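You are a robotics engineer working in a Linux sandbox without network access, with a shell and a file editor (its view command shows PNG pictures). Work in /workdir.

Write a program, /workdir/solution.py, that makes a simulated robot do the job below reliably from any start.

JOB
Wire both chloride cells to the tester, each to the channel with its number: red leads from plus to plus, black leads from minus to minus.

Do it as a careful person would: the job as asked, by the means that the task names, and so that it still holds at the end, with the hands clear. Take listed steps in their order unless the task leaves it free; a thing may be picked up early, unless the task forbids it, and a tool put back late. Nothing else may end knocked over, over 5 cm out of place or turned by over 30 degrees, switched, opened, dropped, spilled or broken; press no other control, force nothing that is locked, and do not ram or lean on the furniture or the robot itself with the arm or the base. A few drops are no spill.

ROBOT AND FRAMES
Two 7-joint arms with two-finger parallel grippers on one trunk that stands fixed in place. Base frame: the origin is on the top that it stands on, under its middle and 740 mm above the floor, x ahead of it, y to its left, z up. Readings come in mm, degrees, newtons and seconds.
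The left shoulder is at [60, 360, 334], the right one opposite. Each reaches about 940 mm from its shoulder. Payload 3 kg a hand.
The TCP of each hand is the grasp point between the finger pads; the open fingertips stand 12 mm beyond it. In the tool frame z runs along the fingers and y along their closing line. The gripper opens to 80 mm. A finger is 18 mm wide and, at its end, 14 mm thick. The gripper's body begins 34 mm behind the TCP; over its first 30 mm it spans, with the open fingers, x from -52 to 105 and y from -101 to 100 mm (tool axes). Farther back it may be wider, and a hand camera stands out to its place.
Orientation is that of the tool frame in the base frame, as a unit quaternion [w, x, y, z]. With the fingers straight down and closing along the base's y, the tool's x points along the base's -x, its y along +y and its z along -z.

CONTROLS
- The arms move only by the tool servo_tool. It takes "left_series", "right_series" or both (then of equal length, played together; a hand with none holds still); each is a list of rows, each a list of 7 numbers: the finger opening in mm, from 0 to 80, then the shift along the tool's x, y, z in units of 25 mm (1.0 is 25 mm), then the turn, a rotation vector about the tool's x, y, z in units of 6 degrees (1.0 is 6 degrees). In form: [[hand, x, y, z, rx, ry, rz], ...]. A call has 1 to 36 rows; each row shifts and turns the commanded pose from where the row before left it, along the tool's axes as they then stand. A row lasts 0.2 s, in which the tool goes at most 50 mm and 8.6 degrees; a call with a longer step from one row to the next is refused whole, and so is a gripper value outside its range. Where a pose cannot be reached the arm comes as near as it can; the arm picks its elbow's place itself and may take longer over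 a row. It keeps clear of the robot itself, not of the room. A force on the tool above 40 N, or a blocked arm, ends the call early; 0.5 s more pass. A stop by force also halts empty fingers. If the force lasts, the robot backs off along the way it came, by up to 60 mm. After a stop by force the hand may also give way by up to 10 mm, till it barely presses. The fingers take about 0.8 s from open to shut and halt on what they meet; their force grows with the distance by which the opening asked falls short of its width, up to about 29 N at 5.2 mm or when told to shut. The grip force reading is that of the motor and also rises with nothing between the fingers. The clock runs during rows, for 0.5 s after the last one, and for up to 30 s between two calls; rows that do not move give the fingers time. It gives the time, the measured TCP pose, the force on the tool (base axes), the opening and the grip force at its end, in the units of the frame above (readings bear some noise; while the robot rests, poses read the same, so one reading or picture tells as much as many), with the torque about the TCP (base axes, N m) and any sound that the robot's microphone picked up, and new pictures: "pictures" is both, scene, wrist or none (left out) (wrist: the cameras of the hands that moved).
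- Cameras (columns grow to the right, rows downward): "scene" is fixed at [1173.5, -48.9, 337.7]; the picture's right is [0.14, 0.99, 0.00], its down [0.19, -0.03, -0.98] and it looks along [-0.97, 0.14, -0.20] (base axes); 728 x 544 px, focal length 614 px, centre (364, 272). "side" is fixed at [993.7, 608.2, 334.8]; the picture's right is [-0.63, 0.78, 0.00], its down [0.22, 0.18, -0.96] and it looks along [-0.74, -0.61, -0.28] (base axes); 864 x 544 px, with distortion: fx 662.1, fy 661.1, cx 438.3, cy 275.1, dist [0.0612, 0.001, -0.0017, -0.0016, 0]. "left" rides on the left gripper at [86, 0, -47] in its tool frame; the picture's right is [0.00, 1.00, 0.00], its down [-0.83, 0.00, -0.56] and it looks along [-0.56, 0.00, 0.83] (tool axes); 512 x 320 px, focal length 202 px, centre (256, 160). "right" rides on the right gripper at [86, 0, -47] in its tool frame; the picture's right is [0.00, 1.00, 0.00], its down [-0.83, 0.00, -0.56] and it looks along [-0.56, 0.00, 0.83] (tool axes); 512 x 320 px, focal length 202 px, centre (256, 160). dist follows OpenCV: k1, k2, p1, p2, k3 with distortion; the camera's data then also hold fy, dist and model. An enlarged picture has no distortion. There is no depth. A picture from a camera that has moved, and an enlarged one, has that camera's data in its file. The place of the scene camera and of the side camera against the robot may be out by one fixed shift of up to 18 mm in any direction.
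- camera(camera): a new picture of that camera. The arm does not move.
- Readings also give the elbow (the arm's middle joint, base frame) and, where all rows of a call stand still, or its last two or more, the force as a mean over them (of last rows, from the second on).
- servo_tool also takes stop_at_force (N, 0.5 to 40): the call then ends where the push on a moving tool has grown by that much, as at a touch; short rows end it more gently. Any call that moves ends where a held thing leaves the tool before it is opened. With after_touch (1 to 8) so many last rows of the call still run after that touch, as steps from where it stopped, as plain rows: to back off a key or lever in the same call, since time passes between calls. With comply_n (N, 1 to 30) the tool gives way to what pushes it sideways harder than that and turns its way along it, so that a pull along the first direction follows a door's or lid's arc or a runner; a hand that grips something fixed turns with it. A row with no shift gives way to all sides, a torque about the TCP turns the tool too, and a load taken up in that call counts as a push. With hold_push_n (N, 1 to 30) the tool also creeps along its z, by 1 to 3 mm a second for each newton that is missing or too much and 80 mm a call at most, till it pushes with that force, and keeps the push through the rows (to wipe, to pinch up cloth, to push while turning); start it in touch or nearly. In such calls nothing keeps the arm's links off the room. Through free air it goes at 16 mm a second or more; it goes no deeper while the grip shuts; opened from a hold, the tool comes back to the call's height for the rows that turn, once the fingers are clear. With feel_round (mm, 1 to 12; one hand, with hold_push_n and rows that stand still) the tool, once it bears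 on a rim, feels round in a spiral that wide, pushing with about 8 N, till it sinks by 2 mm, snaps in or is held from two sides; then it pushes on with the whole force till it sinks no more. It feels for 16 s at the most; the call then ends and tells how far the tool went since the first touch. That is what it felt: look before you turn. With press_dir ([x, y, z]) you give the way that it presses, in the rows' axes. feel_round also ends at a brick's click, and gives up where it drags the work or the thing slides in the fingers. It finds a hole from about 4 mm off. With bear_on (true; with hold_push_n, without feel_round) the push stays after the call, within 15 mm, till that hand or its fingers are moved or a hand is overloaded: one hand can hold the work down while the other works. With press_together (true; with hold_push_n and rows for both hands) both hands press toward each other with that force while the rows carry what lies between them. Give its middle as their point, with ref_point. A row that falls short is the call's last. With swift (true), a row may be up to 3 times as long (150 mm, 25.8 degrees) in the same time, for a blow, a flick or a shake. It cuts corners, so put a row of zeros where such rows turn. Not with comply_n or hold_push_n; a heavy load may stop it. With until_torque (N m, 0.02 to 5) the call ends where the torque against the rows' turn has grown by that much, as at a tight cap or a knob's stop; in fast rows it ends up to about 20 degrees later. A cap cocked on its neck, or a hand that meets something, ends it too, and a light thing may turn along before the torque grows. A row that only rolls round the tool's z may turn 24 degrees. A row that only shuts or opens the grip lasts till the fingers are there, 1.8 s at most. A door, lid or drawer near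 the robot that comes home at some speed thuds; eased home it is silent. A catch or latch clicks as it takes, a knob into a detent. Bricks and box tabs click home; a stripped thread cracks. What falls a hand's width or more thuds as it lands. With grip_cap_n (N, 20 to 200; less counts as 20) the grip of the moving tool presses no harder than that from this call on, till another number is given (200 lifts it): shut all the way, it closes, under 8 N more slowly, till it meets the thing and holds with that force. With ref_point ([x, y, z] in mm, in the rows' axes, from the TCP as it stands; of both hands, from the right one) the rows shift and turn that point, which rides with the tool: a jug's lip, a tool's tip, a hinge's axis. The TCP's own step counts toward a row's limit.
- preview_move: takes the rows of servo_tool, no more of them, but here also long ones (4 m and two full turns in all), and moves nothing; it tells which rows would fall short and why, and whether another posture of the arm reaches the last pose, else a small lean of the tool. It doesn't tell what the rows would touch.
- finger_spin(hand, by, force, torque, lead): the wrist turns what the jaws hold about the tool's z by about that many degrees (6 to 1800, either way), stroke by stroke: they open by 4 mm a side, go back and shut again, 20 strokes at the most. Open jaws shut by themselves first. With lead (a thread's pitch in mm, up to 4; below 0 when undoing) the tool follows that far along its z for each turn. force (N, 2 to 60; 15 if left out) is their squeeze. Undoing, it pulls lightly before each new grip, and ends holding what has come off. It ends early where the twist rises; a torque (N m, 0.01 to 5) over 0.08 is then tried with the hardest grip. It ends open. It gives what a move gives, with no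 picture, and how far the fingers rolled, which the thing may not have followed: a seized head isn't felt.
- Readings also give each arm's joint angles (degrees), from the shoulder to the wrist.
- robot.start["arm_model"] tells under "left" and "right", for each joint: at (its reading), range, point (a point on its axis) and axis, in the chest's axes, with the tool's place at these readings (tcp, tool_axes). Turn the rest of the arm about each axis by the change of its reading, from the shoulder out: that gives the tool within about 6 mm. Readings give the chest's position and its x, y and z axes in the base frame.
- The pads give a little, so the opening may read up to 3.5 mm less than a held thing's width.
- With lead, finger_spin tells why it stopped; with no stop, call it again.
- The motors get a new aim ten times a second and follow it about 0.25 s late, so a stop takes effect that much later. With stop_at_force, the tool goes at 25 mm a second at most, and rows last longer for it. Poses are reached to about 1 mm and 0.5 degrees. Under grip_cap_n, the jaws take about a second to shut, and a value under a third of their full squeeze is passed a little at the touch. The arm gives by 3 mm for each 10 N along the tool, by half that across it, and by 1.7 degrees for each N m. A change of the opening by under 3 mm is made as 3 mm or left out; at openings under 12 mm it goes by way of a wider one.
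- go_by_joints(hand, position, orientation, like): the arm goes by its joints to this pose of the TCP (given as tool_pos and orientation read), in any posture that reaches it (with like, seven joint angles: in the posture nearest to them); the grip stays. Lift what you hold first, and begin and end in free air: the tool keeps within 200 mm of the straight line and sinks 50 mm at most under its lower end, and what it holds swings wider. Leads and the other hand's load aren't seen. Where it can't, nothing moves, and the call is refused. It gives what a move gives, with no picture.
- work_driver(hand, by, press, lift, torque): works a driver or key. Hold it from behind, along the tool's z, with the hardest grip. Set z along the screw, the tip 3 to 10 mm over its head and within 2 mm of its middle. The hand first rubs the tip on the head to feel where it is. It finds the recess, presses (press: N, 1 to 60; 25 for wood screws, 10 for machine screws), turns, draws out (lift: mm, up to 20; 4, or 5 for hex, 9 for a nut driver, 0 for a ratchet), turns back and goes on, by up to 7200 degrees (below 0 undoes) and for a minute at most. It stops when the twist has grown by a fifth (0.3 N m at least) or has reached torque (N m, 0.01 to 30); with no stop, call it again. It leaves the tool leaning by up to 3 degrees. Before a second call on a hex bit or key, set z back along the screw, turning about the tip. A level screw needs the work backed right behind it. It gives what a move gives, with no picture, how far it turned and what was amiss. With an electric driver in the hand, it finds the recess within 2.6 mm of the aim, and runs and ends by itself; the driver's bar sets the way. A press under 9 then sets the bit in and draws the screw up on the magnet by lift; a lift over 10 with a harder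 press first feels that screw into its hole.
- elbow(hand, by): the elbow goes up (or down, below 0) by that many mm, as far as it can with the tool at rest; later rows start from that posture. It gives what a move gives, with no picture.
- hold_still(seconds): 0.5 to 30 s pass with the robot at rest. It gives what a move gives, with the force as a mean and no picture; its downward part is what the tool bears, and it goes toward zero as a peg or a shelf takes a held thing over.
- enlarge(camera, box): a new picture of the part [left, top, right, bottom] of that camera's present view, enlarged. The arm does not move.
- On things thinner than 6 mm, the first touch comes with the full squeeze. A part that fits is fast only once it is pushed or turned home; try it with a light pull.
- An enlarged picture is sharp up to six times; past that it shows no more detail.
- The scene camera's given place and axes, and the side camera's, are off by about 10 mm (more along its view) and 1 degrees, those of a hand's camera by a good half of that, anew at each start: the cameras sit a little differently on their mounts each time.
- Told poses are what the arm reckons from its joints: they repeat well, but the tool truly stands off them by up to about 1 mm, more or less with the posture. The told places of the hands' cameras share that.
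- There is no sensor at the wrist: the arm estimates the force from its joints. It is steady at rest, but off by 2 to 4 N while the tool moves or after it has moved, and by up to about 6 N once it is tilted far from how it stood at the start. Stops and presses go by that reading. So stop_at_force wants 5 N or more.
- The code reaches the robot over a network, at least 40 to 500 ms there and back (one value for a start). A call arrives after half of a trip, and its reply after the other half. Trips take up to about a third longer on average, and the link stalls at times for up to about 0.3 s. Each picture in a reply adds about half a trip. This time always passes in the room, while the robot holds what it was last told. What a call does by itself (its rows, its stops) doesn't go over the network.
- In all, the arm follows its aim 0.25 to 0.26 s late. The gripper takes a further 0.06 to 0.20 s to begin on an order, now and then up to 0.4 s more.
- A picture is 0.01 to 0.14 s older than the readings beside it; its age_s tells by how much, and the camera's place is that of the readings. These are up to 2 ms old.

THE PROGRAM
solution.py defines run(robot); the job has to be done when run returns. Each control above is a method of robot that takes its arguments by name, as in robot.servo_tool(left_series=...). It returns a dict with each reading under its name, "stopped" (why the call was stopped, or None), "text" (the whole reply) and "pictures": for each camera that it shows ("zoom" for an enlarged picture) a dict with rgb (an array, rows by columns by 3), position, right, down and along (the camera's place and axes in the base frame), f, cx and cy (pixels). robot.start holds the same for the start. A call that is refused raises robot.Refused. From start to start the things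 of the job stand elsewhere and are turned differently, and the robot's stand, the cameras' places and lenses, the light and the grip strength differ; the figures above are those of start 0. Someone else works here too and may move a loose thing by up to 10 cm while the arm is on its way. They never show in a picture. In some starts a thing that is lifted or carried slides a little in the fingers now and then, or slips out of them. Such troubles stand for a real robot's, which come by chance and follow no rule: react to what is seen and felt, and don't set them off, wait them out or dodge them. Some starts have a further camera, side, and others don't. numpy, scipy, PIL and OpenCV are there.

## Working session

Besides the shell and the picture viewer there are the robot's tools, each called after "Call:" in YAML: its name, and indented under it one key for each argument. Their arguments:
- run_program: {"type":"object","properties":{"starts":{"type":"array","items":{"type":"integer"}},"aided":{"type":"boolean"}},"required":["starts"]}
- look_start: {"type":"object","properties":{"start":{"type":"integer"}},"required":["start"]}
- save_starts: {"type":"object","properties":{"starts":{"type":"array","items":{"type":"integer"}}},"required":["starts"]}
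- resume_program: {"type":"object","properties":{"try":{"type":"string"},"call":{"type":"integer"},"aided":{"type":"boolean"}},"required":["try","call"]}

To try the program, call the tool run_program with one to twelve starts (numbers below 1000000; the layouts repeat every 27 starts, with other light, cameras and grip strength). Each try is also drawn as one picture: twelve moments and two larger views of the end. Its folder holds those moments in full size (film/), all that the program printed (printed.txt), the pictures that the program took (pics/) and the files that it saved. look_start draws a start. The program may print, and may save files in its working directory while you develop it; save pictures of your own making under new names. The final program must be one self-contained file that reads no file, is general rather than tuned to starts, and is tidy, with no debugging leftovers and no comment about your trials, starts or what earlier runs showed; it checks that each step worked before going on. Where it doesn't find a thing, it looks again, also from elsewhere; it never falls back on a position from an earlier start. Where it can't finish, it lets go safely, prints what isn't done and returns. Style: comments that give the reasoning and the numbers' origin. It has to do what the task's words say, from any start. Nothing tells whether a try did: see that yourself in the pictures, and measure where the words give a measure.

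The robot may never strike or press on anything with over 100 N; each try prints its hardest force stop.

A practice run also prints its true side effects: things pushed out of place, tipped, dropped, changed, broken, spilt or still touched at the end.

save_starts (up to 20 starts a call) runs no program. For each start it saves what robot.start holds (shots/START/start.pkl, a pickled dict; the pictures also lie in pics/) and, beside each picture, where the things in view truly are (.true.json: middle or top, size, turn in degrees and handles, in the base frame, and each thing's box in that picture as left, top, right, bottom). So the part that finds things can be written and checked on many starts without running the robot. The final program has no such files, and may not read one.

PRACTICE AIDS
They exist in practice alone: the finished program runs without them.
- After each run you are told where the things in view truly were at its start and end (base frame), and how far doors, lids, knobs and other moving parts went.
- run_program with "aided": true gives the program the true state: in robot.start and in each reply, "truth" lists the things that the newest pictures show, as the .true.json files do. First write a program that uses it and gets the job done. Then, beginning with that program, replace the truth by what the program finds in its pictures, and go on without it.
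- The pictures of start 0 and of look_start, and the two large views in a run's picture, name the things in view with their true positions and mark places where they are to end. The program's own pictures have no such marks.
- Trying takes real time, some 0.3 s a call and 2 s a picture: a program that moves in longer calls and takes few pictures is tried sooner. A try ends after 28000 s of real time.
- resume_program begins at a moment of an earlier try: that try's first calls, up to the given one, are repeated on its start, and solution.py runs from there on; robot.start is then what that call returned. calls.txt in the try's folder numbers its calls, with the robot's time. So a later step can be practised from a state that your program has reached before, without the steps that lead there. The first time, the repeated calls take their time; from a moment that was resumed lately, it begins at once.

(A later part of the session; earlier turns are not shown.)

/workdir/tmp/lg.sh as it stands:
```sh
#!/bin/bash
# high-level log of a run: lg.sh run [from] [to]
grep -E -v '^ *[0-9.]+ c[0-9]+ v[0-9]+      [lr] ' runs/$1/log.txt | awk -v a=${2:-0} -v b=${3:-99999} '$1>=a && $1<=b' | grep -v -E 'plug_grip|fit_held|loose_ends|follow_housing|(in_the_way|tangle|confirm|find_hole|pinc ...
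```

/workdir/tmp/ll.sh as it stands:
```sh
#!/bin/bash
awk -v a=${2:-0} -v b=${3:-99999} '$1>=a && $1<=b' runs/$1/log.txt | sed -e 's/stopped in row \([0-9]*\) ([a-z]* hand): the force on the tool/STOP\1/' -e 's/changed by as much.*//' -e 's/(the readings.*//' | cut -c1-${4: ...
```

```bash
cd /workdir; tmp/lg.sh 023_start27 0 9999 190 | head -150
```

```text
  18.3 c12 v5 calibrate [[view, view, view, view], H[321.8  49.4   0. ]] -> [[ 3.4 -6.1  7.   0.  -0.2 -0.7], H[314.5  49.3   0.1]]
  22.6 c16 v7 find_cell [-1] -> [H[ 299.7 -203.5    2.5], view]
  35.9 c25 v11 calibrate [[view, view, view, view], H[314.5  49.3   0.1]] -> [[ 2.2  8.2  3.2  0.2  0.3 -0.3], H[316.   50.4   0.3]]
  40.5 c29 v13 find_cell [1] -> [H[307.7 316.   -1.6], view]
  40.5 c29 v13 survey [] -> None
  71.6 c50 v20 drag [H[ 299.7 -203.1    2.5], H[ 299.8 -206.5   -0.5]] -> None
  73.8 c52 v21 find_lead [Wire(cell 1 minus)] -> [, [Plug(b [ 397.6 -307.1] 6 s1.00), Plug(b [ 383.5 -181.5] 0 s1.00)]]
  73.8 c52 v21 in_the_way [, Wire(cell 1 minus), channel 1 minus] -> Plug(b [435.5 -41.5] 0 s0.98)
  73.8 c52 v21 choose [, Wire(cell 1 minus), [Plug(b [ 397.6 -307.1] 6 s1.00), Plug(b [ 383.5 -181.5] 0 s1.00)]] -> Plug(b [ 397.6 -307.1] 6 s1.00)
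  78.0 c54 v22 hover_look [, Plug(b [ 397.6 -307.1] 6 s1.00)] -> [Plug(b [ 397.2 -306.1] 4 s1.00), True]
  92.4 c61 v24 line_up [cell 1 minus, [12.9 -0.4 22.5]] -> [12.9 -1.2 22.5]
 114.9 c78 v27 find_lead [Wire(cell 1 minus)] -> [, [Plug(b [ 383.6 -181.1] 6 s1.00)]]
 114.9 c78 v27 choose [, Wire(cell 1 minus), [Plug(b [ 383.6 -181.1] 6 s1.00)]] -> Plug(b [ 383.6 -181.1] 6 s1.00)
 117.8 c80 v28 hover_look [, Plug(b [ 383.6 -181.1] 6 s1.00)] -> [Plug(b [ 386.6 -179.8] 8 s1.00), True]
 135.0 c87 v30 line_up [channel 1 minus, [13.1 -0.2 22.9]] -> [12.9 -0.9 22.7]
 155.7 c102 v34 find_lead [Wire(cell 1 plus)] -> [, [Plug(r [356.8 124.4] 24 s1.00), Plug(r [413.5  11. ] 30 s1.00)]]
 155.7 c102 v34 tangle [, Plug(r [413.5  11. ] 30 s1.00)] -> X(red on top at [539.8  86.8])
 155.7 c102 v34 choose [, Wire(cell 1 plus), [Plug(r [356.8 124.4] 24 s1.00), Plug(r [413.5  11. ] 30 s1.00)]] -> Plug(r [356.8 124.4] 24 s1.00)
 160.3 c104 v35 hover_look [, Plug(r [356.8 124.4] 24 s1.00)] -> [Plug(r [359.  123.9] 27 s1.00), True]
 177.0 c111 v37 line_up [channel 1 plus, [12.8 -0.1 23.1]] -> [12.6 -1.4 22.9]
 194.8 c124 v40 find_lead [Wire(cell 1 plus)] -> [, [Plug(r [393.8 -18.4] -12 s1.00)]]
 194.8 c124 v40 choose [, Wire(cell 1 plus), [Plug(r [393.8 -18.4] -12 s1.00)]] -> Plug(r [393.8 -18.4] -12 s1.00)
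 194.8 c124 v40 in_the_way [, Wire(cell 1 plus), cell 1 plus] -> Plug(b [431.5 -41.5] 0 s0.99)
 196.8 c126 v41 find_lead [Wire(channel 2 minus)] -> [, [Plug(b [429.5  82.5] 0 s1.00), Plug(b [433.5 -41.5] 0 s0.99)]]
 199.3 c128 v42 hover_look [, Plug(b [433.5 -41.5] 0 s0.99)] -> [Plug(b [435.6 -40.6] 2 s1.00), True]
 199.3 c128 v42 tug_grip [, Wire(channel 2 minus), Plug(b [435.6 -40.6] 2 s1.00)] -> Grip(Pose([481.7 -39.1  14.4] y2 l20) b50 y-0 p56)
 199.3 c128 v42 free_place [, Wire(channel 2 minus), [435.6  86.5], Grip(Pose([481.7 -39.1  14.4] y2 l20) b50 y-0 p56)] -> Pose([483.6 128.5  14.4] y-0 l20)
 226.1 c136 v42 tug [, Wire(channel 2 minus), Plug(b [435.6 -40.6] 2 s1.00)] -> None
 228.3 c138 v43 find_lead [Wire(cell 1 plus)] -> [, [Plug(r [431.5 -97. ] 30 s0.98)]]
 228.3 c138 v43 choose [, Wire(cell 1 plus), [Plug(r [431.5 -97. ] 30 s0.98)]] -> Plug(r [431.5 -97. ] 30 s0.98)
 231.1 c140 v44 hover_look [, Plug(r [431.5 -97. ] 30 s0.98)] -> [Plug(r [432.8 -97.1] 31 s1.00), True]
 231.1 c140 v44 tug_grip [, Wire(cell 1 plus), Plug(r [432.8 -97.1] 31 s1.00)] -> Grip(Pose([472.4 -73.5  14.4] y31 l20) b50 y0 p46)
 231.1 c140 v44 free_place [, Wire(cell 1 plus), [ 432.8 -160.8], Grip(Pose([472.4 -73.5  14.4] y31 l20) b50 y0 p46)] -> Pose([ 553.6 -104.8   14.4] y0 l20)
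 252.1 c148 v44 tug [, Wire(cell 1 plus), Plug(r [432.8 -97.1] 31 s1.00)] -> None
 254.1 c150 v45 find_lead [Wire(cell 1 plus)] -> [, [Plug(r [ 520.5 -134.6] 48 s1.00)]]
 254.1 c150 v45 choose [, Wire(cell 1 plus), [Plug(r [ 520.5 -134.6] 48 s1.00)]] -> Plug(r [ 520.5 -134.6] 48 s1.00)
 257.0 c152 v46 hover_look [, Plug(r [ 520.5 -134.6] 48 s1.00)] -> [Plug(r [ 519.5 -132.9] 45 s1.00), True]
 274.4 c159 v48 line_up [cell 1 plus, [12.8 -0.1 23.1]] -> [12.8 -1.3 23.1]
 300.8 c177 v52 find_lead [Wire(channel 2 minus)] -> [, [Plug(b [449.   85.5] 60 s0.99), Plug(b [439.8 143.6] -12 s0.96)]]
 300.8 c177 v52 choose [, Wire(channel 2 minus), [Plug(b [449.   85.5] 60 s0.99), Plug(b [439.8 143.6] -12 s0.96)]] -> Plug(b [449.   85.5] 60 s0.99)
 305.3 c179 v53 hover_look [, Plug(b [449.   85.5] 60 s0.99)] -> [Plug(b [450.5  88.5] 60 s1.00), True]
 319.8 c186 v55 line_up [channel 2 minus, [11.   0.  20.7]] -> [11.2  1.4 20.9]
 345.0 c202 v58 find_lead [Wire(channel 2 minus)] -> [, [Plug(b [348.9 129.4] -84 s0.90)]]
 345.0 c202 v58 choose [, Wire(channel 2 minus), [Plug(b [348.9 129.4] -84 s0.90)]] -> Plug(b [348.9 129.4] -84 s0.90)
 347.9 c204 v59 hover_look [, Plug(b [348.9 129.4] -84 s0.90)] !! the plug is not where it was seen
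 347.9 c204 v59 ## connect: the plug is not where it was seen
 400.1 c234 v70 reel_in [, channel 2 minus] -> None
 400.1 c234 v70 find_lead [Wire(channel 2 minus)] !! a black plug was not found
 400.1 c234 v70 ## connect: a black plug was not found
 407.0 c238 v72 find_lead [Wire(channel 2 minus)] -> [, [Plug(b [329.  157.5] -60 s0.89)]]
 407.0 c238 v72 choose [, Wire(channel 2 minus), [Plug(b [329.  157.5] -60 s0.89)]] -> Plug(b [329.  157.5] -60 s0.89)
 410.1 c240 v73 hover_look [, Plug(b [329.  157.5] -60 s0.89)] -> [Plug(b [358.6 131.7] 144 s0.92), True]
 410.1 c240 v73 tug_grip [, Wire(channel 2 minus), Plug(b [358.6 131.7] 144 s0.92)] !! the fingers fit nowhere on the lead
 410.1 c240 v73 tug [, Wire(channel 2 minus), Plug(b [358.6 131.7] 144 s0.92)] !! the fingers fit nowhere on the lead
 410.1 c240 v73 ## connect: the fingers fit nowhere on the lead
 416.6 c244 v75 find_lead [Wire(channel 2 minus)] -> [, [Plug(b [329.  157.5] -60 s0.89)]]
 416.6 c244 v75 choose [, Wire(channel 2 minus), [Plug(b [329.  157.5] -60 s0.89)]] -> Plug(b [329.  157.5] -60 s0.89)
 419.6 c246 v76 hover_look [, Plug(b [329.  157.5] -60 s0.89)] -> [Plug(b [357. 132.] 134 s1.00), True]
 419.6 c246 v76 tug_grip [, Wire(channel 2 minus), Plug(b [357. 132.] 134 s1.00)] !! the fingers fit nowhere on the lead
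 419.6 c246 v76 tug [, Wire(channel 2 minus), Plug(b [357. 132.] 134 s1.00)] !! the fingers fit nowhere on the lead
 419.6 c246 v76 ## connect: the fingers fit nowhere on the lead
 426.3 c250 v78 find_lead [Wire(channel 2 minus)] -> [, [Plug(b [329.  157.5] -60 s0.88)]]
 426.3 c250 v78 choose [, Wire(channel 2 minus), [Plug(b [329.  157.5] -60 s0.88)]] -> Plug(b [329.  157.5] -60 s0.88)
 429.3 c252 v79 hover_look [, Plug(b [329.  157.5] -60 s0.88)] -> [Plug(b [358.6 131.7] 144 s0.92), True]
 429.3 c252 v79 tug_grip [, Wire(channel 2 minus), Plug(b [358.6 131.7] 144 s0.92)] !! the fingers fit nowhere on the lead
 429.3 c252 v79 tug [, Wire(channel 2 minus), Plug(b [358.6 131.7] 144 s0.92)] !! the fingers fit nowhere on the lead
 429.3 c252 v79 ## connect: the fingers fit nowhere on the lead
 435.9 c256 v81 find_lead [Wire(channel 2 minus)] -> [, [Plug(b [329.  157.5] -60 s0.88)]]
 435.9 c256 v81 choose [, Wire(channel 2 minus), [Plug(b [329.  157.5] -60 s0.88)]] -> Plug(b [329.  157.5] -60 s0.88)
 439.0 c258 v82 hover_look [, Plug(b [329.  157.5] -60 s0.88)] -> [Plug(b [356.9 132. ] 134 s1.00), True]
 439.0 c258 v82 tug_grip [, Wire(channel 2 minus), Plug(b [356.9 132. ] 134 s1.00)] !! the fingers fit nowhere on the lead
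 439.0 c258 v82 tug [, Wire(channel 2 minus), Plug(b [356.9 132. ] 134 s1.00)] !! the fingers fit nowhere on the lead
 439.0 c258 v82 ## connect: the fingers fit nowhere on the lead
 445.3 c262 v84 find_lead [Wire(channel 2 plus)] -> [, [Plug(r [399.5 409. ] 30 s1.00), Plug(r [468.4 303.7] 36 s0.99)]]
 445.3 c262 v84 choose [, Wire(channel 2 plus), [Plug(r [399.5 409. ] 30 s1.00), Plug(r [468.4 303.7] 36 s0.99)]] -> Plug(r [399.5 409. ] 30 s1.00)
 448.9 c264 v85 hover_look [, Plug(r [399.5 409. ] 30 s1.00)] -> [Plug(r [402.  409.6] 33 s1.00), True]
 462.9 c271 v87 line_up [cell 2 plus, [13.7  0.3 22.6]] -> [13.4  0.9 22.3]
 488.6 c288 v90 find_lead [Wire(channel 2 plus)] -> [, [Plug(r [474.5 279.4] 48 s0.99)]]
 488.6 c288 v90 choose [, Wire(channel 2 plus), [Plug(r [474.5 279.4] 48 s0.99)]] -> Plug(r [474.5 279.4] 48 s0.99)
 491.6 c290 v91 hover_look [, Plug(r [474.5 279.4] 48 s0.99)] -> [Plug(r [474.1 277.1] 50 s1.00), True]
 509.3 c297 v93 line_up [channel 2 plus, [13.4  0.3 22.8]] -> [13.4  0.4 22.9]
 525.6 c309 v95 inspect [channel 2 plus] -> 2.0
 556.0 c323 v95 push_home [channel 2 plus, [13.9  1.2 22.9]] -> False
 559.2 c325 v95 push_again [channel 2 plus, 2.0] -> None
 567.5 c337 v103 inspect [channel 2 minus] -> None
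 597.2 c350 v103 push_home [channel 2 minus, [13.6 -0.2 22.6]] -> False
 600.4 c352 v103 push_again [channel 2 minus, 0.0] -> None
 656.5 c395 v125 find_lead [Wire(channel 2 minus)] -> [, [Plug(b [332.4 164.2] -66 s0.82)]]
 656.5 c395 v125 choose [, Wire(channel 2 minus), [Plug(b [332.4 164.2] -66 s0.82)]] -> Plug(b [332.4 164.2] -66 s0.82)
 660.3 c397 v126 hover_look [, Plug(b [332.4 164.2] -66 s0.82)] -> [Plug(b [344.6 134.8] 114 s0.82), False]
 660.3 c397 v126 tug_grip [, Wire(channel 2 minus), Plug(b [344.6 134.8] 114 s0.82)] !! the fingers fit nowhere on the lead
 660.3 c397 v126 tug [, Wire(channel 2 minus), Plug(b [344.6 134.8] 114 s0.82)] !! the fingers fit nowhere on the lead
 660.3 c397 v126 ## connect: the fingers fit nowhere on the lead
 695.9 c419 v136 find_lead [Wire(channel 2 minus)] -> [, [Plug(b [332.4 162.2] -66 s0.81)]]
 695.9 c419 v136 choose [, Wire(channel 2 minus), [Plug(b [332.4 162.2] -66 s0.81)]] -> Plug(b [332.4 162.2] -66 s0.81)
 699.6 c421 v137 hover_look [, Plug(b [332.4 162.2] -66 s0.81)] -> [Plug(b [344.6 134.8] 114 s0.81), False]
 699.6 c421 v137 tug_grip [, Wire(channel 2 minus), Plug(b [344.6 134.8] 114 s0.81)] !! the fingers fit nowhere on the lead
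 699.6 c421 v137 tug [, Wire(channel 2 minus), Plug(b [344.6 134.8] 114 s0.81)] !! the fingers fit nowhere on the lead
 699.6 c421 v137 ## connect: the fingers fit nowhere on the lead
 733.7 c443 v147 find_lead [Wire(channel 2 minus)] -> [, [Plug(b [332.4 164.2] -66 s0.83)]]
 733.7 c443 v147 choose [, Wire(channel 2 minus), [Plug(b [332.4 164.2] -66 s0.83)]] -> Plug(b [332.4 164.2] -66 s0.83)
 737.5 c445 v148 hover_look [, Plug(b [332.4 164.2] -66 s0.83)] -> [Plug(b [346.  135.5] 120 s0.84), False]
 737.5 c445 v148 tug_grip [, Wire(channel 2 minus), Plug(b [346.  135.5] 120 s0.84)] !! the fingers fit nowhere on the lead
 737.5 c445 v148 tug [, Wire(channel 2 minus), Plug(b [346.  135.5] 120 s0.84)] !! the fingers fit nowhere on the lead
 737.5 c445 v148 ## connect: the fingers fit nowhere on the lead
 773.5 c467 v158 find_lead [Wire(channel 2 minus)] -> [, [Plug(b [332.4 164.2] -66 s0.83)]]
 773.5 c467 v158 choose [, Wire(channel 2 minus), [Plug(b [332.4 164.2] -66 s0.83)]] -> Plug(b [332.4 164.2] -66 s0.83)
 777.3 c469 v159 hover_look [, Plug(b [332.4 164.2] -66 s0.83)] -> [Plug(b [346.  135.5] 120 s0.84), False]
 777.3 c469 v159 tug_grip [, Wire(channel 2 minus), Plug(b [346.  135.5] 120 s0.84)] !! the fingers fit nowhere on the lead
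 777.3 c469 v159 tug [, Wire(channel 2 minus), Plug(b [346.  135.5] 120 s0.84)] !! the fingers fit nowhere on the lead
 777.3 c469 v159 ## connect: the fingers fit nowhere on the lead
 812.4 c491 v169 find_lead [Wire(channel 2 minus)] -> [, [Plug(b [332.4 164.2] -66 s0.81)]]
 812.4 c491 v169 choose [, Wire(channel 2 minus), [Plug(b [332.4 164.2] -66 s0.81)]] -> Plug(b [332.4 164.2] -66 s0.81)
 816.1 c493 v170 hover_look [, Plug(b [332.4 164.2] -66 s0.81)] -> [Plug(b [346.  133.5] 120 s0.82), False]
 816.1 c493 v170 tug_grip [, Wire(channel 2 minus), Plug(b [346.  133.5] 120 s0.82)] !! the fingers fit nowhere on the lead
 816.1 c493 v170 tug [, Wire(channel 2 minus), Plug(b [346.  133.5] 120 s0.82)] !! the fingers fit nowhere on the lead
 816.1 c493 v170 ## connect: the fingers fit nowhere on the lead
 852.5 c515 v180 find_lead [Wire(channel 2 minus)] -> [, [Plug(b [332.4 162.2] -66 s0.81)]]
 852.5 c515 v180 choose [, Wire(channel 2 minus), [Plug(b [332.4 162.2] -66 s0.81)]] -> Plug(b [332.4 162.2] -66 s0.81)
 856.2 c517 v181 hover_look [, Plug(b [332.4 162.2] -66 s0.81)] -> [Plug(b [346.  135.5] 120 s0.83), False]
 856.2 c517 v181 tug_grip [, Wire(channel 2 minus), Plug(b [346.  135.5] 120 s0.83)] !! the fingers fit nowhere on the lead
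 856.2 c517 v181 tug [, Wire(channel 2 minus), Plug(b [346.  135.5] 120 s0.83)] !! the fingers fit nowhere on the lead
 856.2 c517 v181 ## connect: the fingers fit nowhere on the lead
 862.8 c522 v184 inspect [channel 2 plus] -> 6.2
 892.9 c535 v184 push_home [channel 2 plus, [13.9  0.1 22.3]] -> False
 896.0 c537 v184 push_again [channel 2 plus, 6.2] -> None
 897.2 c540 v186 inspect [channel 2 plus] -> 6.8
 927.7 c554 v186 push_home [channel 2 plus, [13.4 -0.1 22.9]] -> False
 930.9 c556 v186 push_again [channel 2 plus, 6.8] -> None
 932.0 c559 v188 inspect [channel 2 plus] -> 7.0
 961.1 c572 v188 push_home [channel 2 plus, [13.6  0.8 22.9]] -> False
 964.3 c574 v188 push_again [channel 2 plus, 7.0] -> None
 965.7 c577 v190 inspect [channel 2 plus] -> -2.0
1029.7 c623 v214 find_lead [Wire(channel 2 minus)] -> [, [Plug(b [332.4 164.2] -66 s0.81)]]
1029.7 c623 v214 choose [, Wire(channel 2 minus), [Plug(b [332.4 164.2] -66 s0.81)]] -> Plug(b [332.4 164.2] -66 s0.81)
1033.5 c625 v215 hover_look [, Plug(b [332.4 164.2] -66 s0.81)] -> [Plug(b [348.  135.5] 120 s0.81), False]
1033.5 c625 v215 tug_grip [, Wire(channel 2 minus), Plug(b [348.  135.5] 120 s0.81)] !! the fingers fit nowhere on the lead
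1033.5 c625 v215 tug [, Wire(channel 2 minus), Plug(b [348.  135.5] 120 s0.81)] !! the fingers fit nowhere on the lead
1033.5 c625 v215 ## connect: the fingers fit nowhere on the lead
1070.6 c647 v225 find_lead [Wire(channel 2 minus)] -> [, [Plug(b [329.  163.5] -60 s0.82)]]
1070.6 c647 v225 choose [, Wire(channel 2 minus), [Plug(b [329.  163.5] -60 s0.82)]] -> Plug(b [329.  163.5] -60 s0.82)
1074.4 c649 v226 hover_look [, Plug(b [329.  163.5] -60 s0.82)] -> [Plug(b [344.6 134.8] 114 s0.81), False]
1074.4 c649 v226 tug_grip [, Wire(channel 2 minus), Plug(b [344.6 134.8] 114 s0.81)] !! the fingers fit nowhere on the lead
1074.4 c649 v226 tug [, Wire(channel 2 minus), Plug(b [344.6 134.8] 114 s0.81)] !! the fingers fit nowhere on the lead
1074.4 c649 v226 ## connect: the fingers fit nowhere on the lead
1111.3 c671 v236 find_lead [Wire(channel 2 minus)] -> [, [Plug(b [332.4 164.2] -66 s0.83)]]
1111.3 c671 v236 choose [, Wire(channel 2 minus), [Plug(b [332.4 164.2] -66 s0.83)]] -> Plug(b [332.4 164.2] -66 s0.83)
1115.5 c673 v237 hover_look [, Plug(b [332.4 164.2] -66 s0.83)] -> [Plug(b [346.  139.5] 120 s0.83), False]
1115.5 c673 v237 tug_grip [, Wire(channel 2 minus), Plug(b [346.  139.5] 120 s0.83)] !! the fingers fit nowhere on the lead
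1115.5 c673 v237 tug [, Wire(channel 2 minus), Plug(b [346.  139.5] 120 s0.83)] !! the fingers fit nowhere on the lead
```

```bash
cd /workdir; cat tmp/view.py; cd runs/023_start27; ls v0{40,41,42,43,44,45,52,53,58,59,72,73}*; cd ../..; python tmp/view.py tmp/o.png 3 runs/023_start27/v0{40,42,43,45,52,53,58,59,73}_*.pkl
```

```text
import pickle,cv2,numpy as np,sys
out=sys.argv[1]; cols=int(sys.argv[2]); ims=[]
for f in sys.argv[3:]:
    if f.endswith('.pkl'): im=pickle.load(open(f,'rb'))['rgb'][:,:,::-1].copy()
    else: im=cv2.imread(f)
    cv2.putText(im,f.split('/')[-1],(5,15),0,0.5,(0,255,255),1)
    ims.append(im)
H=max(i.shape[0] for i in ims); W=max(i.shape[1] for i in ims)
ims=[cv2.copyMakeBorder(i,0,H-i.shape[0],0,W-i.shape[1],0) for i in ims]
while len(ims)%cols: ims.append(ims[0]*0)
cv2.imwrite(out,np.vstack([np.hstack(ims[i:i+cols]) for i in range(0,len(ims),cols)]))
v040_map_bench.pkl
v041_map_bench.pkl
v042_hover_look.pkl
v043_map_bench.pkl
v044_hover_look.pkl
v045_map_bench.pkl
v052_map_bench.pkl
v053_hover_look.pkl
v058_map_bench.pkl
v059_hover_look.pkl
v072_map_bench.pkl
v073_hover_look.pkl
```

View /workdir/tmp/o.png

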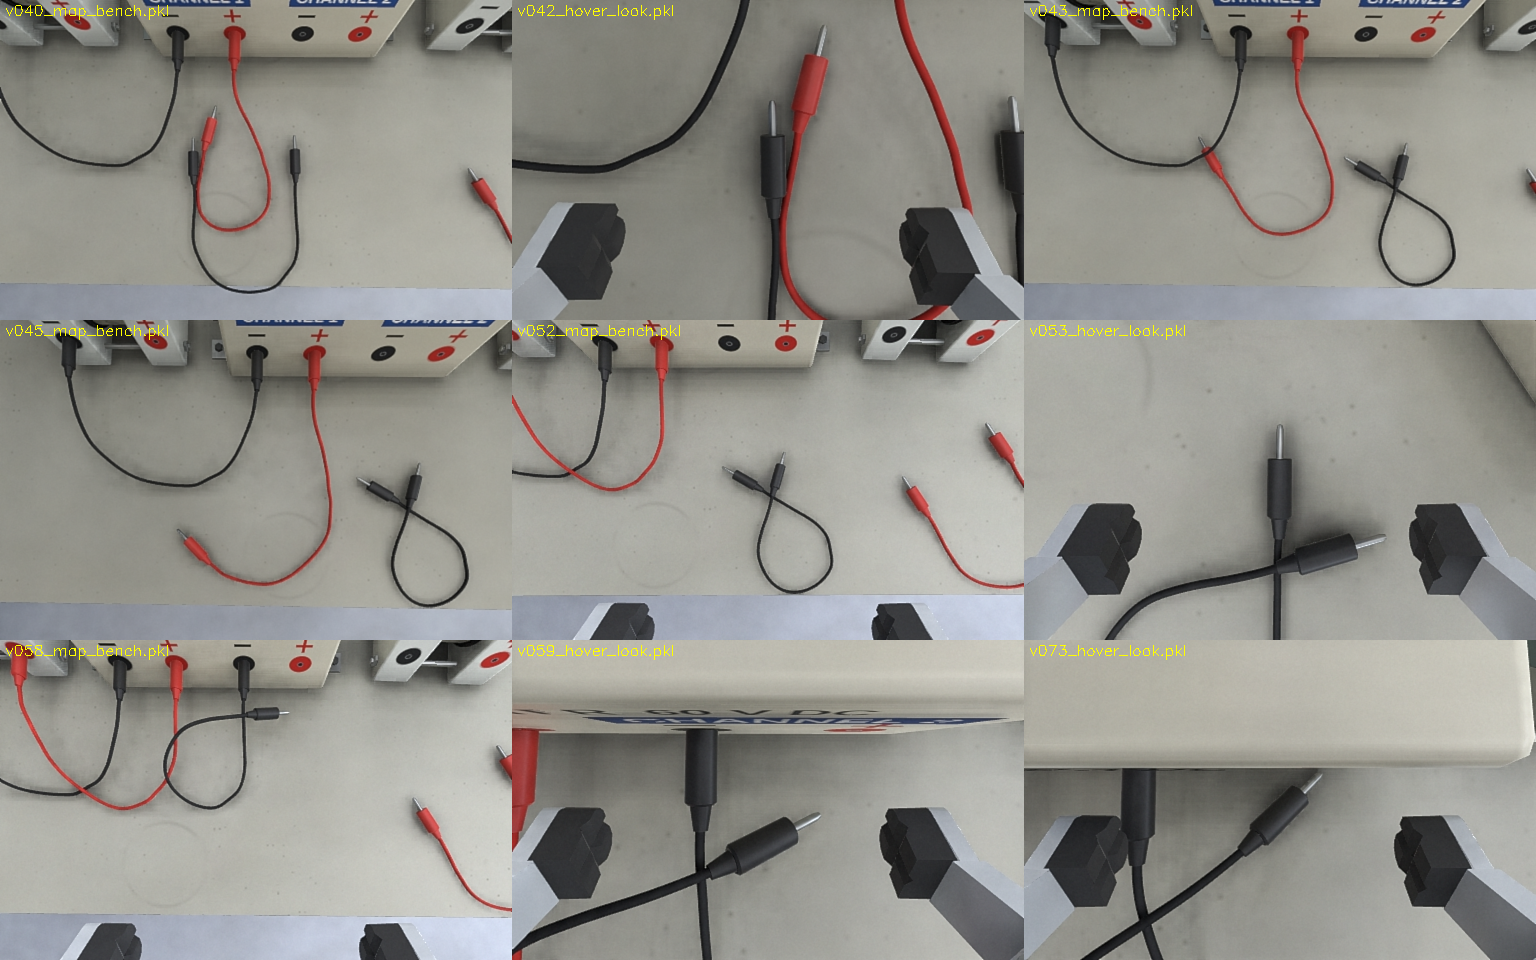

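```bash
cd /workdir; tmp/lg.sh 023_start29 40 9999 200 | grep -v -E 'choose|line_up' | head -60; echo; tmp/lg.sh 023_start2 40 9999 200 | grep -v -E 'choose|line_up' | head -40; grep -n -i 'force' runs/023_start34/log.txt | grep -v -i 'grown\|touch' | head
```

```text
  40.8 c29 v13 find_cell [1] -> [H[318.9 199.  -18.6], view]
  40.8 c29 v13 survey [] -> None
  61.8 c42 v19 find_lead [Wire(cell 1 minus)] -> [, [Plug(b [ 447.5 -431. ] 30 s1.00), Plug(b [ 384.4 -328.3] 36 s0.98)]]
  65.4 c44 v20 hover_look [, Plug(b [ 447.5 -431. ] 30 s1.00)] -> [Plug(b [ 447.7 -431.6] 32 s1.00), True]
 106.2 c69 v25 find_lead [Wire(cell 1 minus)] -> [, [Plug(b [ 380.4 -326.3] 36 s0.99)]]
 106.2 c69 v25 in_the_way [, Wire(cell 1 minus), channel 1 minus] -> Plug(r [ 459.5 -193. ] 30 s1.00)
 109.2 c71 v26 find_lead [Wire(cell 1 plus)] -> [, [Plug(r [ 459.5 -193. ] 30 s1.00), Plug(r [413.5 -87. ] 30 s1.00)]]
 111.7 c73 v27 hover_look [, Plug(r [ 459.5 -193. ] 30 s1.00)] -> [Plug(r [ 458.3 -192.5] 28 s1.00), True]
 168.1 c106 v32 find_lead [Wire(cell 1 minus)] -> [, [Plug(b [ 380.4 -326.3] 36 s1.00)]]
 170.8 c108 v33 hover_look [, Plug(b [ 380.4 -326.3] 36 s1.00)] -> [Plug(b [ 380.8 -324.2] 36 s1.00), True]
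 213.4 c132 v39 find_lead [Wire(cell 1 plus)] -> [, [Plug(r [386.2 -56.9] -18 s0.97)]]
 216.2 c134 v40 hover_look [, Plug(r [386.2 -56.9] -18 s0.97)] -> [Plug(r [387.2 -56.5] -21 s1.00), True]
 216.2 c134 v40 tangle [, Plug(r [387.2 -56.5] -21 s1.00)] -> X(black on top at [453. -83.])
 216.2 c134 v40 tangle [, Plug(r [387.2 -56.5] -21 s1.00)] -> X(black on top at [453. -83.])
 218.7 c136 v41 hover_look [, Plug(b [404.4 -44.7] -36 s0.89)] -> [Plug(b [407.3 -43.9] -42 s1.00), True]
 218.7 c136 v41 tug_grip [, Wire(channel 2 minus), Plug(b [407.3 -43.9] -42 s1.00)] -> Grip(Pose([396.5 -31.4  14.4] y-42 l20) b-12 y0 p0)
 218.7 c136 v41 free_place [, Wire(channel 2 minus), [387.2 -56.5   6.5], Grip(Pose([396.5 -31.4  14.4] y-42 l20) b-12 y0 p0), ] -> Pose([ 505.6 -182.5   14.4] y0 l20)
 241.4 c143 v41 lift_off [, X(black on top at [453. -83.])] -> None
 241.4 c143 v41 tug [, Wire(cell 1 plus), Plug(r [387.2 -56.5] -21 s1.00)] -> None
 243.3 c145 v42 find_lead [Wire(cell 1 plus)] -> [, [Plug(r [626.5 -88.4] -132 s0.81)]]
 246.6 c147 v43 hover_look [, Plug(r [626.5 -88.4] -132 s0.81)] -> [Plug(r [631.3 -75.4] -126 s0.84), False]
 246.6 c147 v43 tug_grip [, Wire(cell 1 plus), Plug(r [631.3 -75.4] -126 s0.84)] -> Grip(Pose([621.2 -85.6  14.4] y-96 l20) b18 y0 p0)
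 246.6 c147 v43 free_place [, Wire(cell 1 plus), [470. -86.], Grip(Pose([621.2 -85.6  14.4] y-96 l20) b18 y0 p0)] -> Pose([ 479.6 -100.    14.4] y0 l20)
 256.4 c152 v43 pinch [Pose([621.2 -85.6  14.4] y-96 l20)] !! the fingers did not get hold of the lead
 256.4 c152 v43 tug [, Wire(cell 1 plus), Plug(r [631.3 -75.4] -126 s0.84)] !! the fingers did not get hold of the lead
 256.4 c152 v43 ## connect: the fingers did not get hold of the lead
 294.4 c174 v53 find_lead [Wire(cell 1 plus)] -> [, [Plug(r [624.  -76.5] -120 s0.90)]]
 297.9 c176 v54 hover_look [, Plug(r [624.  -76.5] -120 s0.90)] -> [Plug(r [631.3 -75.4] -126 s0.86), False]
 297.9 c176 v54 tug_grip [, Wire(cell 1 plus), Plug(r [631.3 -75.4] -126 s0.86)] -> Grip(Pose([620.3 -94.3  14.4] y84 l20) b18 y90 p36)
 297.9 c176 v54 free_place [, Wire(cell 1 plus), [470. -86.], Grip(Pose([620.3 -94.3  14.4] y84 l20) b18 y90 p36)] -> Pose([ 484.  -104.3   14.4] y90 l20)
 311.8 c181 v54 pinch [Pose([620.3 -94.3  14.4] y84 l20)] !! the fingers did not get hold of the lead
 311.8 c181 v54 tug [, Wire(cell 1 plus), Plug(r [631.3 -75.4] -126 s0.86)] !! the fingers did not get hold of the lead
 311.8 c181 v54 ## connect: the fingers did not get hold of the lead
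 348.4 c203 v64 find_lead [Wire(cell 1 plus)] -> [, [Plug(r [624.  -76.5] -120 s0.89)]]
 351.9 c205 v65 hover_look [, Plug(r [624.  -76.5] -120 s0.89)] -> [Plug(r [631.3 -75.4] -126 s0.86), False]
 351.9 c205 v65 tug_grip [, Wire(cell 1 plus), Plug(r [631.3 -75.4] -126 s0.86)] -> Grip(Pose([619.2 -94.   14.4] y69 l20) b18 y90 p36)
 351.9 c205 v65 free_place [, Wire(cell 1 plus), [470. -86.], Grip(Pose([619.2 -94.   14.4] y69 l20) b18 y90 p36)] -> Pose([ 484.  -104.3   14.4] y90 l20)
 365.1 c210 v65 pinch [Pose([619.2 -94.   14.4] y69 l20)] !! the fingers did not get hold of the lead
 365.1 c210 v65 tug [, Wire(cell 1 plus), Plug(r [631.3 -75.4] -126 s0.86)] !! the fingers did not get hold of the lead
 365.1 c210 v65 ## connect: the fingers did not get hold of the lead
 402.5 c232 v75 find_lead [Wire(cell 1 plus)] -> [, [Plug(r [624.  -76.5] -120 s0.89)]]
 406.1 c234 v76 hover_look [, Plug(r [624.  -76.5] -120 s0.89)] -> [Plug(r [631.3 -75.4] -126 s0.86), False]
 406.1 c234 v76 tug_grip [, Wire(cell 1 plus), Plug(r [631.3 -75.4] -126 s0.86)] -> Grip(Pose([627.1 -77.5  14.4] y-96 l20) b8 y0 p36)
 406.1 c234 v76 free_place [, Wire(cell 1 plus), [470. -86.], Grip(Pose([627.1 -77.5  14.4] y-96 l20) b8 y0 p36)] -> Pose([ 469.6 -100.    14.4] y0 l20)
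 414.2 c238 v76 pinch [Pose([627.1 -77.5  14.4] y-96 l20)] !! the fingers did not get hold of the lead
 414.2 c238 v76 tug [, Wire(cell 1 plus), Plug(r [631.3 -75.4] -126 s0.86)] !! the fingers did not get hold of the lead
 414.2 c238 v76 ## connect: the fingers did not get hold of the lead
 452.0 c260 v86 find_lead [Wire(cell 1 plus)] -> [, [Plug(r [624.  -76.5] -120 s0.89)]]
 455.6 c262 v87 hover_look [, Plug(r [624.  -76.5] -120 s0.89)] -> [Plug(r [631.3 -75.4] -126 s0.86), False]
 455.6 c262 v87 tug_grip [, Wire(cell 1 plus), Plug(r [631.3 -75.4] -126 s0.86)] -> Grip(Pose([618.2 -93.4  14.4] y54 l20) b18 y90 p36)
 455.6 c262 v87 free_place [, Wire(cell 1 plus), [470. -86.], Grip(Pose([618.2 -93.4  14.4] y54 l20) b18 y90 p36)] -> Pose([ 484.  -104.3   14.4] y90 l20)
 468.2 c267 v87 pinch [Pose([618.2 -93.4  14.4] y54 l20)] !! the fingers did not get hold of the lead
 468.2 c267 v87 tug [, Wire(cell 1 plus), Plug(r [631.3 -75.4] -126 s0.86)] !! the fingers did not get hold of the lead
 468.2 c267 v87 ## connect: the fingers did not get hold of the lead
 504.9 c289 v97 find_lead [Wire(cell 1 plus)] -> [, [Plug(r [624.  -74.5] -120 s0.89)]]
 508.5 c291 v98 hover_look [, Plug(r [624.  -74.5] -120 s0.89)] -> [Plug(r [631.3 -75.4] -126 s0.85), False]
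 508.5 c291 v98 tug_grip [, Wire(cell 1 plus), Plug(r [631.3 -75.4] -126 s0.85)] -> Grip(Pose([626.2 -86.2  14.4] y84 l20) b8 y90 p36)
 508.5 c291 v98 free_place [, Wire(cell 1 plus), [470. -86.], Grip(Pose([626.2 -86.2  14.4] y84 l20) b8 y90 p36)] -> Pose([ 474.  -104.3   14.4] y90 l20)
 519.6 c295 v98 pinch [Pose([626.2 -86.2  14.4] y84 l20)] !! the fingers did not get hold of the lead
 519.6 c295 v98 tug [, Wire(cell 1 plus), Plug(r [631.3 -75.4] -126 s0.85)] !! the fingers did not get hold of the lead

  44.2 c25 v11 calibrate [[view, view, view, view], H[315.5 -49.4  -0.1]] -> [[ 2.5 -5.3  2.   0.6 -0.2 -0.4], H[314.  -49.1   0.1]]
  50.0 c29 v13 find_cell [1] -> [H[317.3 200.5 -18.4], view]
  50.0 c29 v13 survey [] -> None
  77.0 c42 v19 find_lead [Wire(cell 1 minus)] -> [, [Plug(b [ 447.5 -431. ] 30 s1.00), Plug(b [ 384.4 -328.3] 36 s0.99)]]
  81.2 c44 v20 hover_look [, Plug(b [ 447.5 -431. ] 30 s1.00)] -> [Plug(b [ 448.3 -431.4] 32 s1.00), True]
 123.7 c66 v25 find_lead [Wire(cell 1 minus)] -> [, [Plug(b [ 382.4 -326.3] 36 s0.99)]]
 123.7 c66 v25 in_the_way [, Wire(cell 1 minus), channel 1 minus] -> Plug(r [ 461.5 -193. ] 30 s1.00)
 127.4 c68 v26 find_lead [Wire(cell 1 plus)] -> [, [Plug(r [ 459.5 -193. ] 30 s1.00), Plug(r [411.5 -87. ] 30 s1.00)]]
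 131.0 c70 v27 hover_look [, Plug(r [ 459.5 -193. ] 30 s1.00)] -> [Plug(r [ 460.5 -195.8] 29 s1.00), True]
 177.9 c92 v32 find_lead [Wire(cell 1 minus)] -> [, [Plug(b [ 380.4 -326.3] 36 s1.00)]]
 181.6 c94 v33 hover_look [, Plug(b [ 380.4 -326.3] 36 s1.00)] -> [Plug(b [ 380.5 -324.5] 36 s1.00), True]
 227.6 c117 v39 find_lead [Wire(cell 1 plus)] -> [, [Plug(r [386.2 -58.9] -18 s0.96)]]
 231.2 c119 v40 hover_look [, Plug(r [386.2 -58.9] -18 s0.96)] -> [Plug(r [386.7 -58.7] -19 s1.00), True]
 231.2 c119 v40 tangle [, Plug(r [386.7 -58.7] -19 s1.00)] -> X(black on top at [449.3 -82.2])
 231.2 c119 v40 tangle [, Plug(r [386.7 -58.7] -19 s1.00)] -> X(black on top at [449.3 -82.2])
 234.7 c121 v41 hover_look [, Plug(b [409.4 -45.5] -42 s0.88)] -> [Plug(b [405.9 -45.3] -41 s1.00), True]
 234.7 c121 v41 tug_grip [, Wire(channel 2 minus), Plug(b [405.9 -45.3] -41 s1.00)] -> Grip(Pose([398.8 -36.4  15. ] y-41 l40) b-12 y0 p0)
 234.7 c121 v41 free_place [, Wire(channel 2 minus), [386.7 -58.7   6.5], Grip(Pose([398.8 -36.4  15. ] y-41 l40) b-12 y0 p0), ] -> Pose([ 510.8 -170.7   15. ] y0 l40)
 260.0 c128 v41 lift_off [, X(black on top at [449.3 -82.2])] -> None
 260.0 c128 v41 tug [, Wire(cell 1 plus), Plug(r [386.7 -58.7] -19 s1.00)] -> None
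 262.3 c130 v42 find_lead [Wire(cell 1 plus)] -> [, [Plug(r [623.3 -59.4] -126 s0.85)]]
 266.4 c132 v43 hover_look [, Plug(r [623.3 -59.4] -126 s0.85)] -> [Plug(r [622.7 -53. ] -120 s1.00), True]
 266.4 c132 v43 tug_grip [, Wire(cell 1 plus), Plug(r [622.7 -53. ] -120 s1.00)] -> Grip(Pose([609.6 -71.1  14.4] y-90 l20) b26 y0 p56)
 266.4 c132 v43 free_place [, Wire(cell 1 plus), [470.  -86.4], Grip(Pose([609.6 -71.1  14.4] y-90 l20) b26 y0 p56)] -> Pose([ 487.6 -100.4   14.4] y0 l20)
 293.1 c140 v43 tug [, Wire(cell 1 plus), Plug(r [622.7 -53. ] -120 s1.00)] -> None
 295.4 c142 v44 find_lead [Wire(cell 1 plus)] -> [, [Plug(r [620.  -86.5] -120 s0.92)]]
 295.4 c142 v44 in_the_way [, Wire(cell 1 plus), channel 1 plus] -> Plug(b [ 484.4 -210.3] 36 s0.99)
 314.4 c152 v46 drag [H[318.5 199.8 -18.7], H[325.  209.6  -9.7]] -> None
 318.4 c154 v47 find_lead [Wire(channel 2 minus)] -> [, [Plug(b [ 484.4 -210.3] 36 s0.99), Plug(b [344.8  62.6] -24 s0.93)]]
 321.9 c156 v48 hover_look [, Plug(b [ 484.4 -210.3] 36 s0.99)] -> [Plug(b [ 480.9 -210.2] 32 s1.00), True]
 381.5 c182 v53 find_lead [Wire(cell 1 plus)] -> [, [Plug(r [620.  -86.5] -120 s0.93)]]
 385.6 c184 v54 hover_look [, Plug(r [620.  -86.5] -120 s0.93)] -> [Plug(r [620.  -83.1] -120 s1.00), True]
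 397.0 c189 v54 pinch [Pose([ 607.9 -104.7   15. ] y-90 l40), [10.4, 13.6]] !! the fingers did not get hold of the lead
 397.0 c189 v54 ## connect: the fingers did not get hold of the lead
 404.1 c193 v56 find_lead [Wire(cell 1 plus)] -> [, [Plug(r [620.  -88.5] -120 s0.92)]]
 408.1 c195 v57 hover_look [, Plug(r [620.  -88.5] -120 s0.92)] -> [Plug(r [620.4 -85.3] -120 s1.00), True]
 408.1 c195 v57 tug_grip [, Wire(cell 1 plus), Plug(r [620.4 -85.3] -120 s1.00)] -> Grip(Pose([611.3 -96.5  14.4] y-90 l20) b18 y0 p0)
 408.1 c195 v57 free_place [, Wire(cell 1 plus), [470.  -86.6], Grip(Pose([611.3 -96.5  14.4] y-90 l20) b18 y0 p0)] -> Pose([ 479.6 -100.6   14.4] y0 l20)
 420.6 c200 v57 pinch [Pose([611.3 -96.5  14.4] y-90 l20)] !! the fingers did not get hold of the lead
 420.6 c200 v57 tug [, Wire(cell 1 plus), Plug(r [620.4 -85.3] -120 s1.00)] !! the fingers did not get hold of the lead
56:  91.5 c56 v22      r nudge<pinch 7 [ 430.4 -217.9   15.1] y-23.9 l40.1 w24.1 F [ 0.8 -2.  -0.6] stopped in row 7 (right hand): the force on the tool changed by as much as was asked; the commanded pose now lies on the row's line, as far along as the tool got 
66: 107.3 c64 v24      r nudge<find_hole 8 [ 356.4 -309.5   53.7] y7.9 l39.9 w11.9 F [-3.3 -2.4 -2.2] stopped in row 8 (right hand): the force on the tool changed by as much as was asked; the commanded pose now lies on the row's line, as far along as the tool got 
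96: 136.9 c83 v29      r nudge<pinch 7 [ 406.7 -149.1   14.9] y-4.8 l40.3 w23.9 F [ 1.3 -1.5 -0.2] stopped in row 7 (right hand): the force on the tool changed by as much as was asked; the commanded pose now lies on the row's line, as far along as the tool got 
128: 175.5 c105 v35      r nudge<pinch 8 [ 467.  -114.3   14.9] y-70.3 l40.0 w24.3 F [-0.3 -2.4  0.9] stopped in row 8 (right hand): the force on the tool passed its limit at 40 N (the readings are from after the stop); the commanded pose is now the measured one 
167: 221.1 c131 v42      r nudge<pinch 8 [468.1 -59.6  14. ] y-32.9 l20.1 w24.3 F [ 0.4 -1.7 -0.1] stopped in row 8 (right hand): the force on the tool changed by as much as was asked; the commanded pose now lies on the row's line, as far along as the tool got 
188: 246.6 c142 v44      r nudge<pinch 8 [505.2 -47.2  14.3] y-51.5 l19.9 w24.1 F [ 0.4 -1.6  0.8] stopped in row 8 (right hand): the force on the tool changed by as much as was asked; the commanded pose now lies on the row's line, as far along as the tool got 
207: 274.1 c154 v46      r nudge<pinch 8 [448.8 -61.7  15. ] y-1.8 l40.1 w24.1 F [ 1.8  0.7 -0.8] stopped in row 8 (right hand): the force on the tool changed by as much as was asked; the commanded pose now lies on the row's line, as far along as the tool got 
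272: 348.6 c201 v57      l nudge<pinch 8 [375.4  28.1  14.9] y-15.5 l39.9 w23.9 F [-2.2  0.7  1.8] stopped in row 7 (left hand): the force on the tool changed by as much as was asked; the commanded pose now lies on the row's line, as far along as the tool got 
307: 389.8 c226 v63      l nudge<pinch 8 [449.4 136.7  15.1] y-18.8 l39.8 w24.5 F [-4.1  1.5  1.6] stopped in row 8 (left hand): the force on the tool changed by as much as was asked; the commanded pose now lies on the row's line, as far along as the tool got 
318: 406.0 c235 v65      l nudge<find_hole 8 [347.9 199.1  53.3] y-9.9 l40.3 w11.3 F [-4.4  1.8 -1.3] stopped in row 8 (left hand): the force on the tool changed by as much as was asked; the commanded pose now lies on the row's line, as far along as the tool got 
```

```bash
cd /workdir; python tmp/view.py tmp/o.png 3 runs/023_start29/v0{26,32,39,40,41,42}_*.pkl runs/023_start2/v0{39,42,44}_*.pkl; tmp/ll.sh 023_start29 218 243 200
```

```text
 218.7 c135 v40      r move<travel<hover_look 5 [424.8 -59.6  90.2] y-35.9 l40.0 w79.4 F [ 0.4 -2.4  1.4]  
 218.7 c136 v41 hover_look [, Plug(b [404.4 -44.7] -36 s0.89)] -> [Plug(b [407.3 -43.9] -42 s1.00), True]
 218.7 c136 v41 tug_grip [, Wire(channel 2 minus), Plug(b [407.3 -43.9] -42 s1.00)] -> Grip(Pose([396.5 -31.4  14.4] y-42 l20) b-12 y0 p0)
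 218.7 c136 v41 free_place [, Wire(channel 2 minus), [387.2 -56.5   6.5], Grip(Pose([396.5 -31.4  14.4] y-42 l20) b-12 y0 p0), ] -> Pose([ 505.6 -182.5   14.4] y0 l20)
 221.2 c137 v41      r move<travel<pinch 6 [396.1 -30.8  26.1] y-42.2 l20.2 w12.0 F [ 0.1 -1.4  1.5]  
 223.2 c138 v41      r nudge<pinch 8 [395.9 -31.1  14.7] y-42.3 l20.2 w12.0 F [ 0.4 -2.   2.2] STOP7 
 224.6 c139 v41      r grip<pinch 3 [395.8 -31.1  14.7] y-42.3 l20.2 w2.9 F [-0.1 -1.1  2.4]  
 224.6 c139 v41 pinch [Pose([396.5 -31.4  14.4] y-42 l20)] -> None
 236.3 c140 v41      r move<travel<set_down 15 [ 490.8 -182.8   33.2] y0.2 l20.0 w2.9 F [-1.  -0.1  2.2]  
 238.4 c141 v41      r nudge<set_down<lift_off 8 [ 506.3 -182.9   16.9] y0.2 l20.0 w2.9 F [-1.1 -1.2  1.8]  
 240.0 c142 v41      r grip<let_go<set_down 3 [ 506.4 -182.8   16.5] y0.2 l20.0 w23.9 F [-0.7 -1.2  1. ]  
 241.4 c143 v41      r move<let_go<set_down 4 [ 519.5 -182.7   54.3] y0.2 l20.0 w23.9 F [ 0.8 -0.8  0.7]  
 241.4 c143 v41 lift_off [, X(black on top at [453. -83.])] -> None
 241.4 c143 v41 tug [, Wire(cell 1 plus), Plug(r [387.2 -56.5] -21 s1.00)] -> None
```

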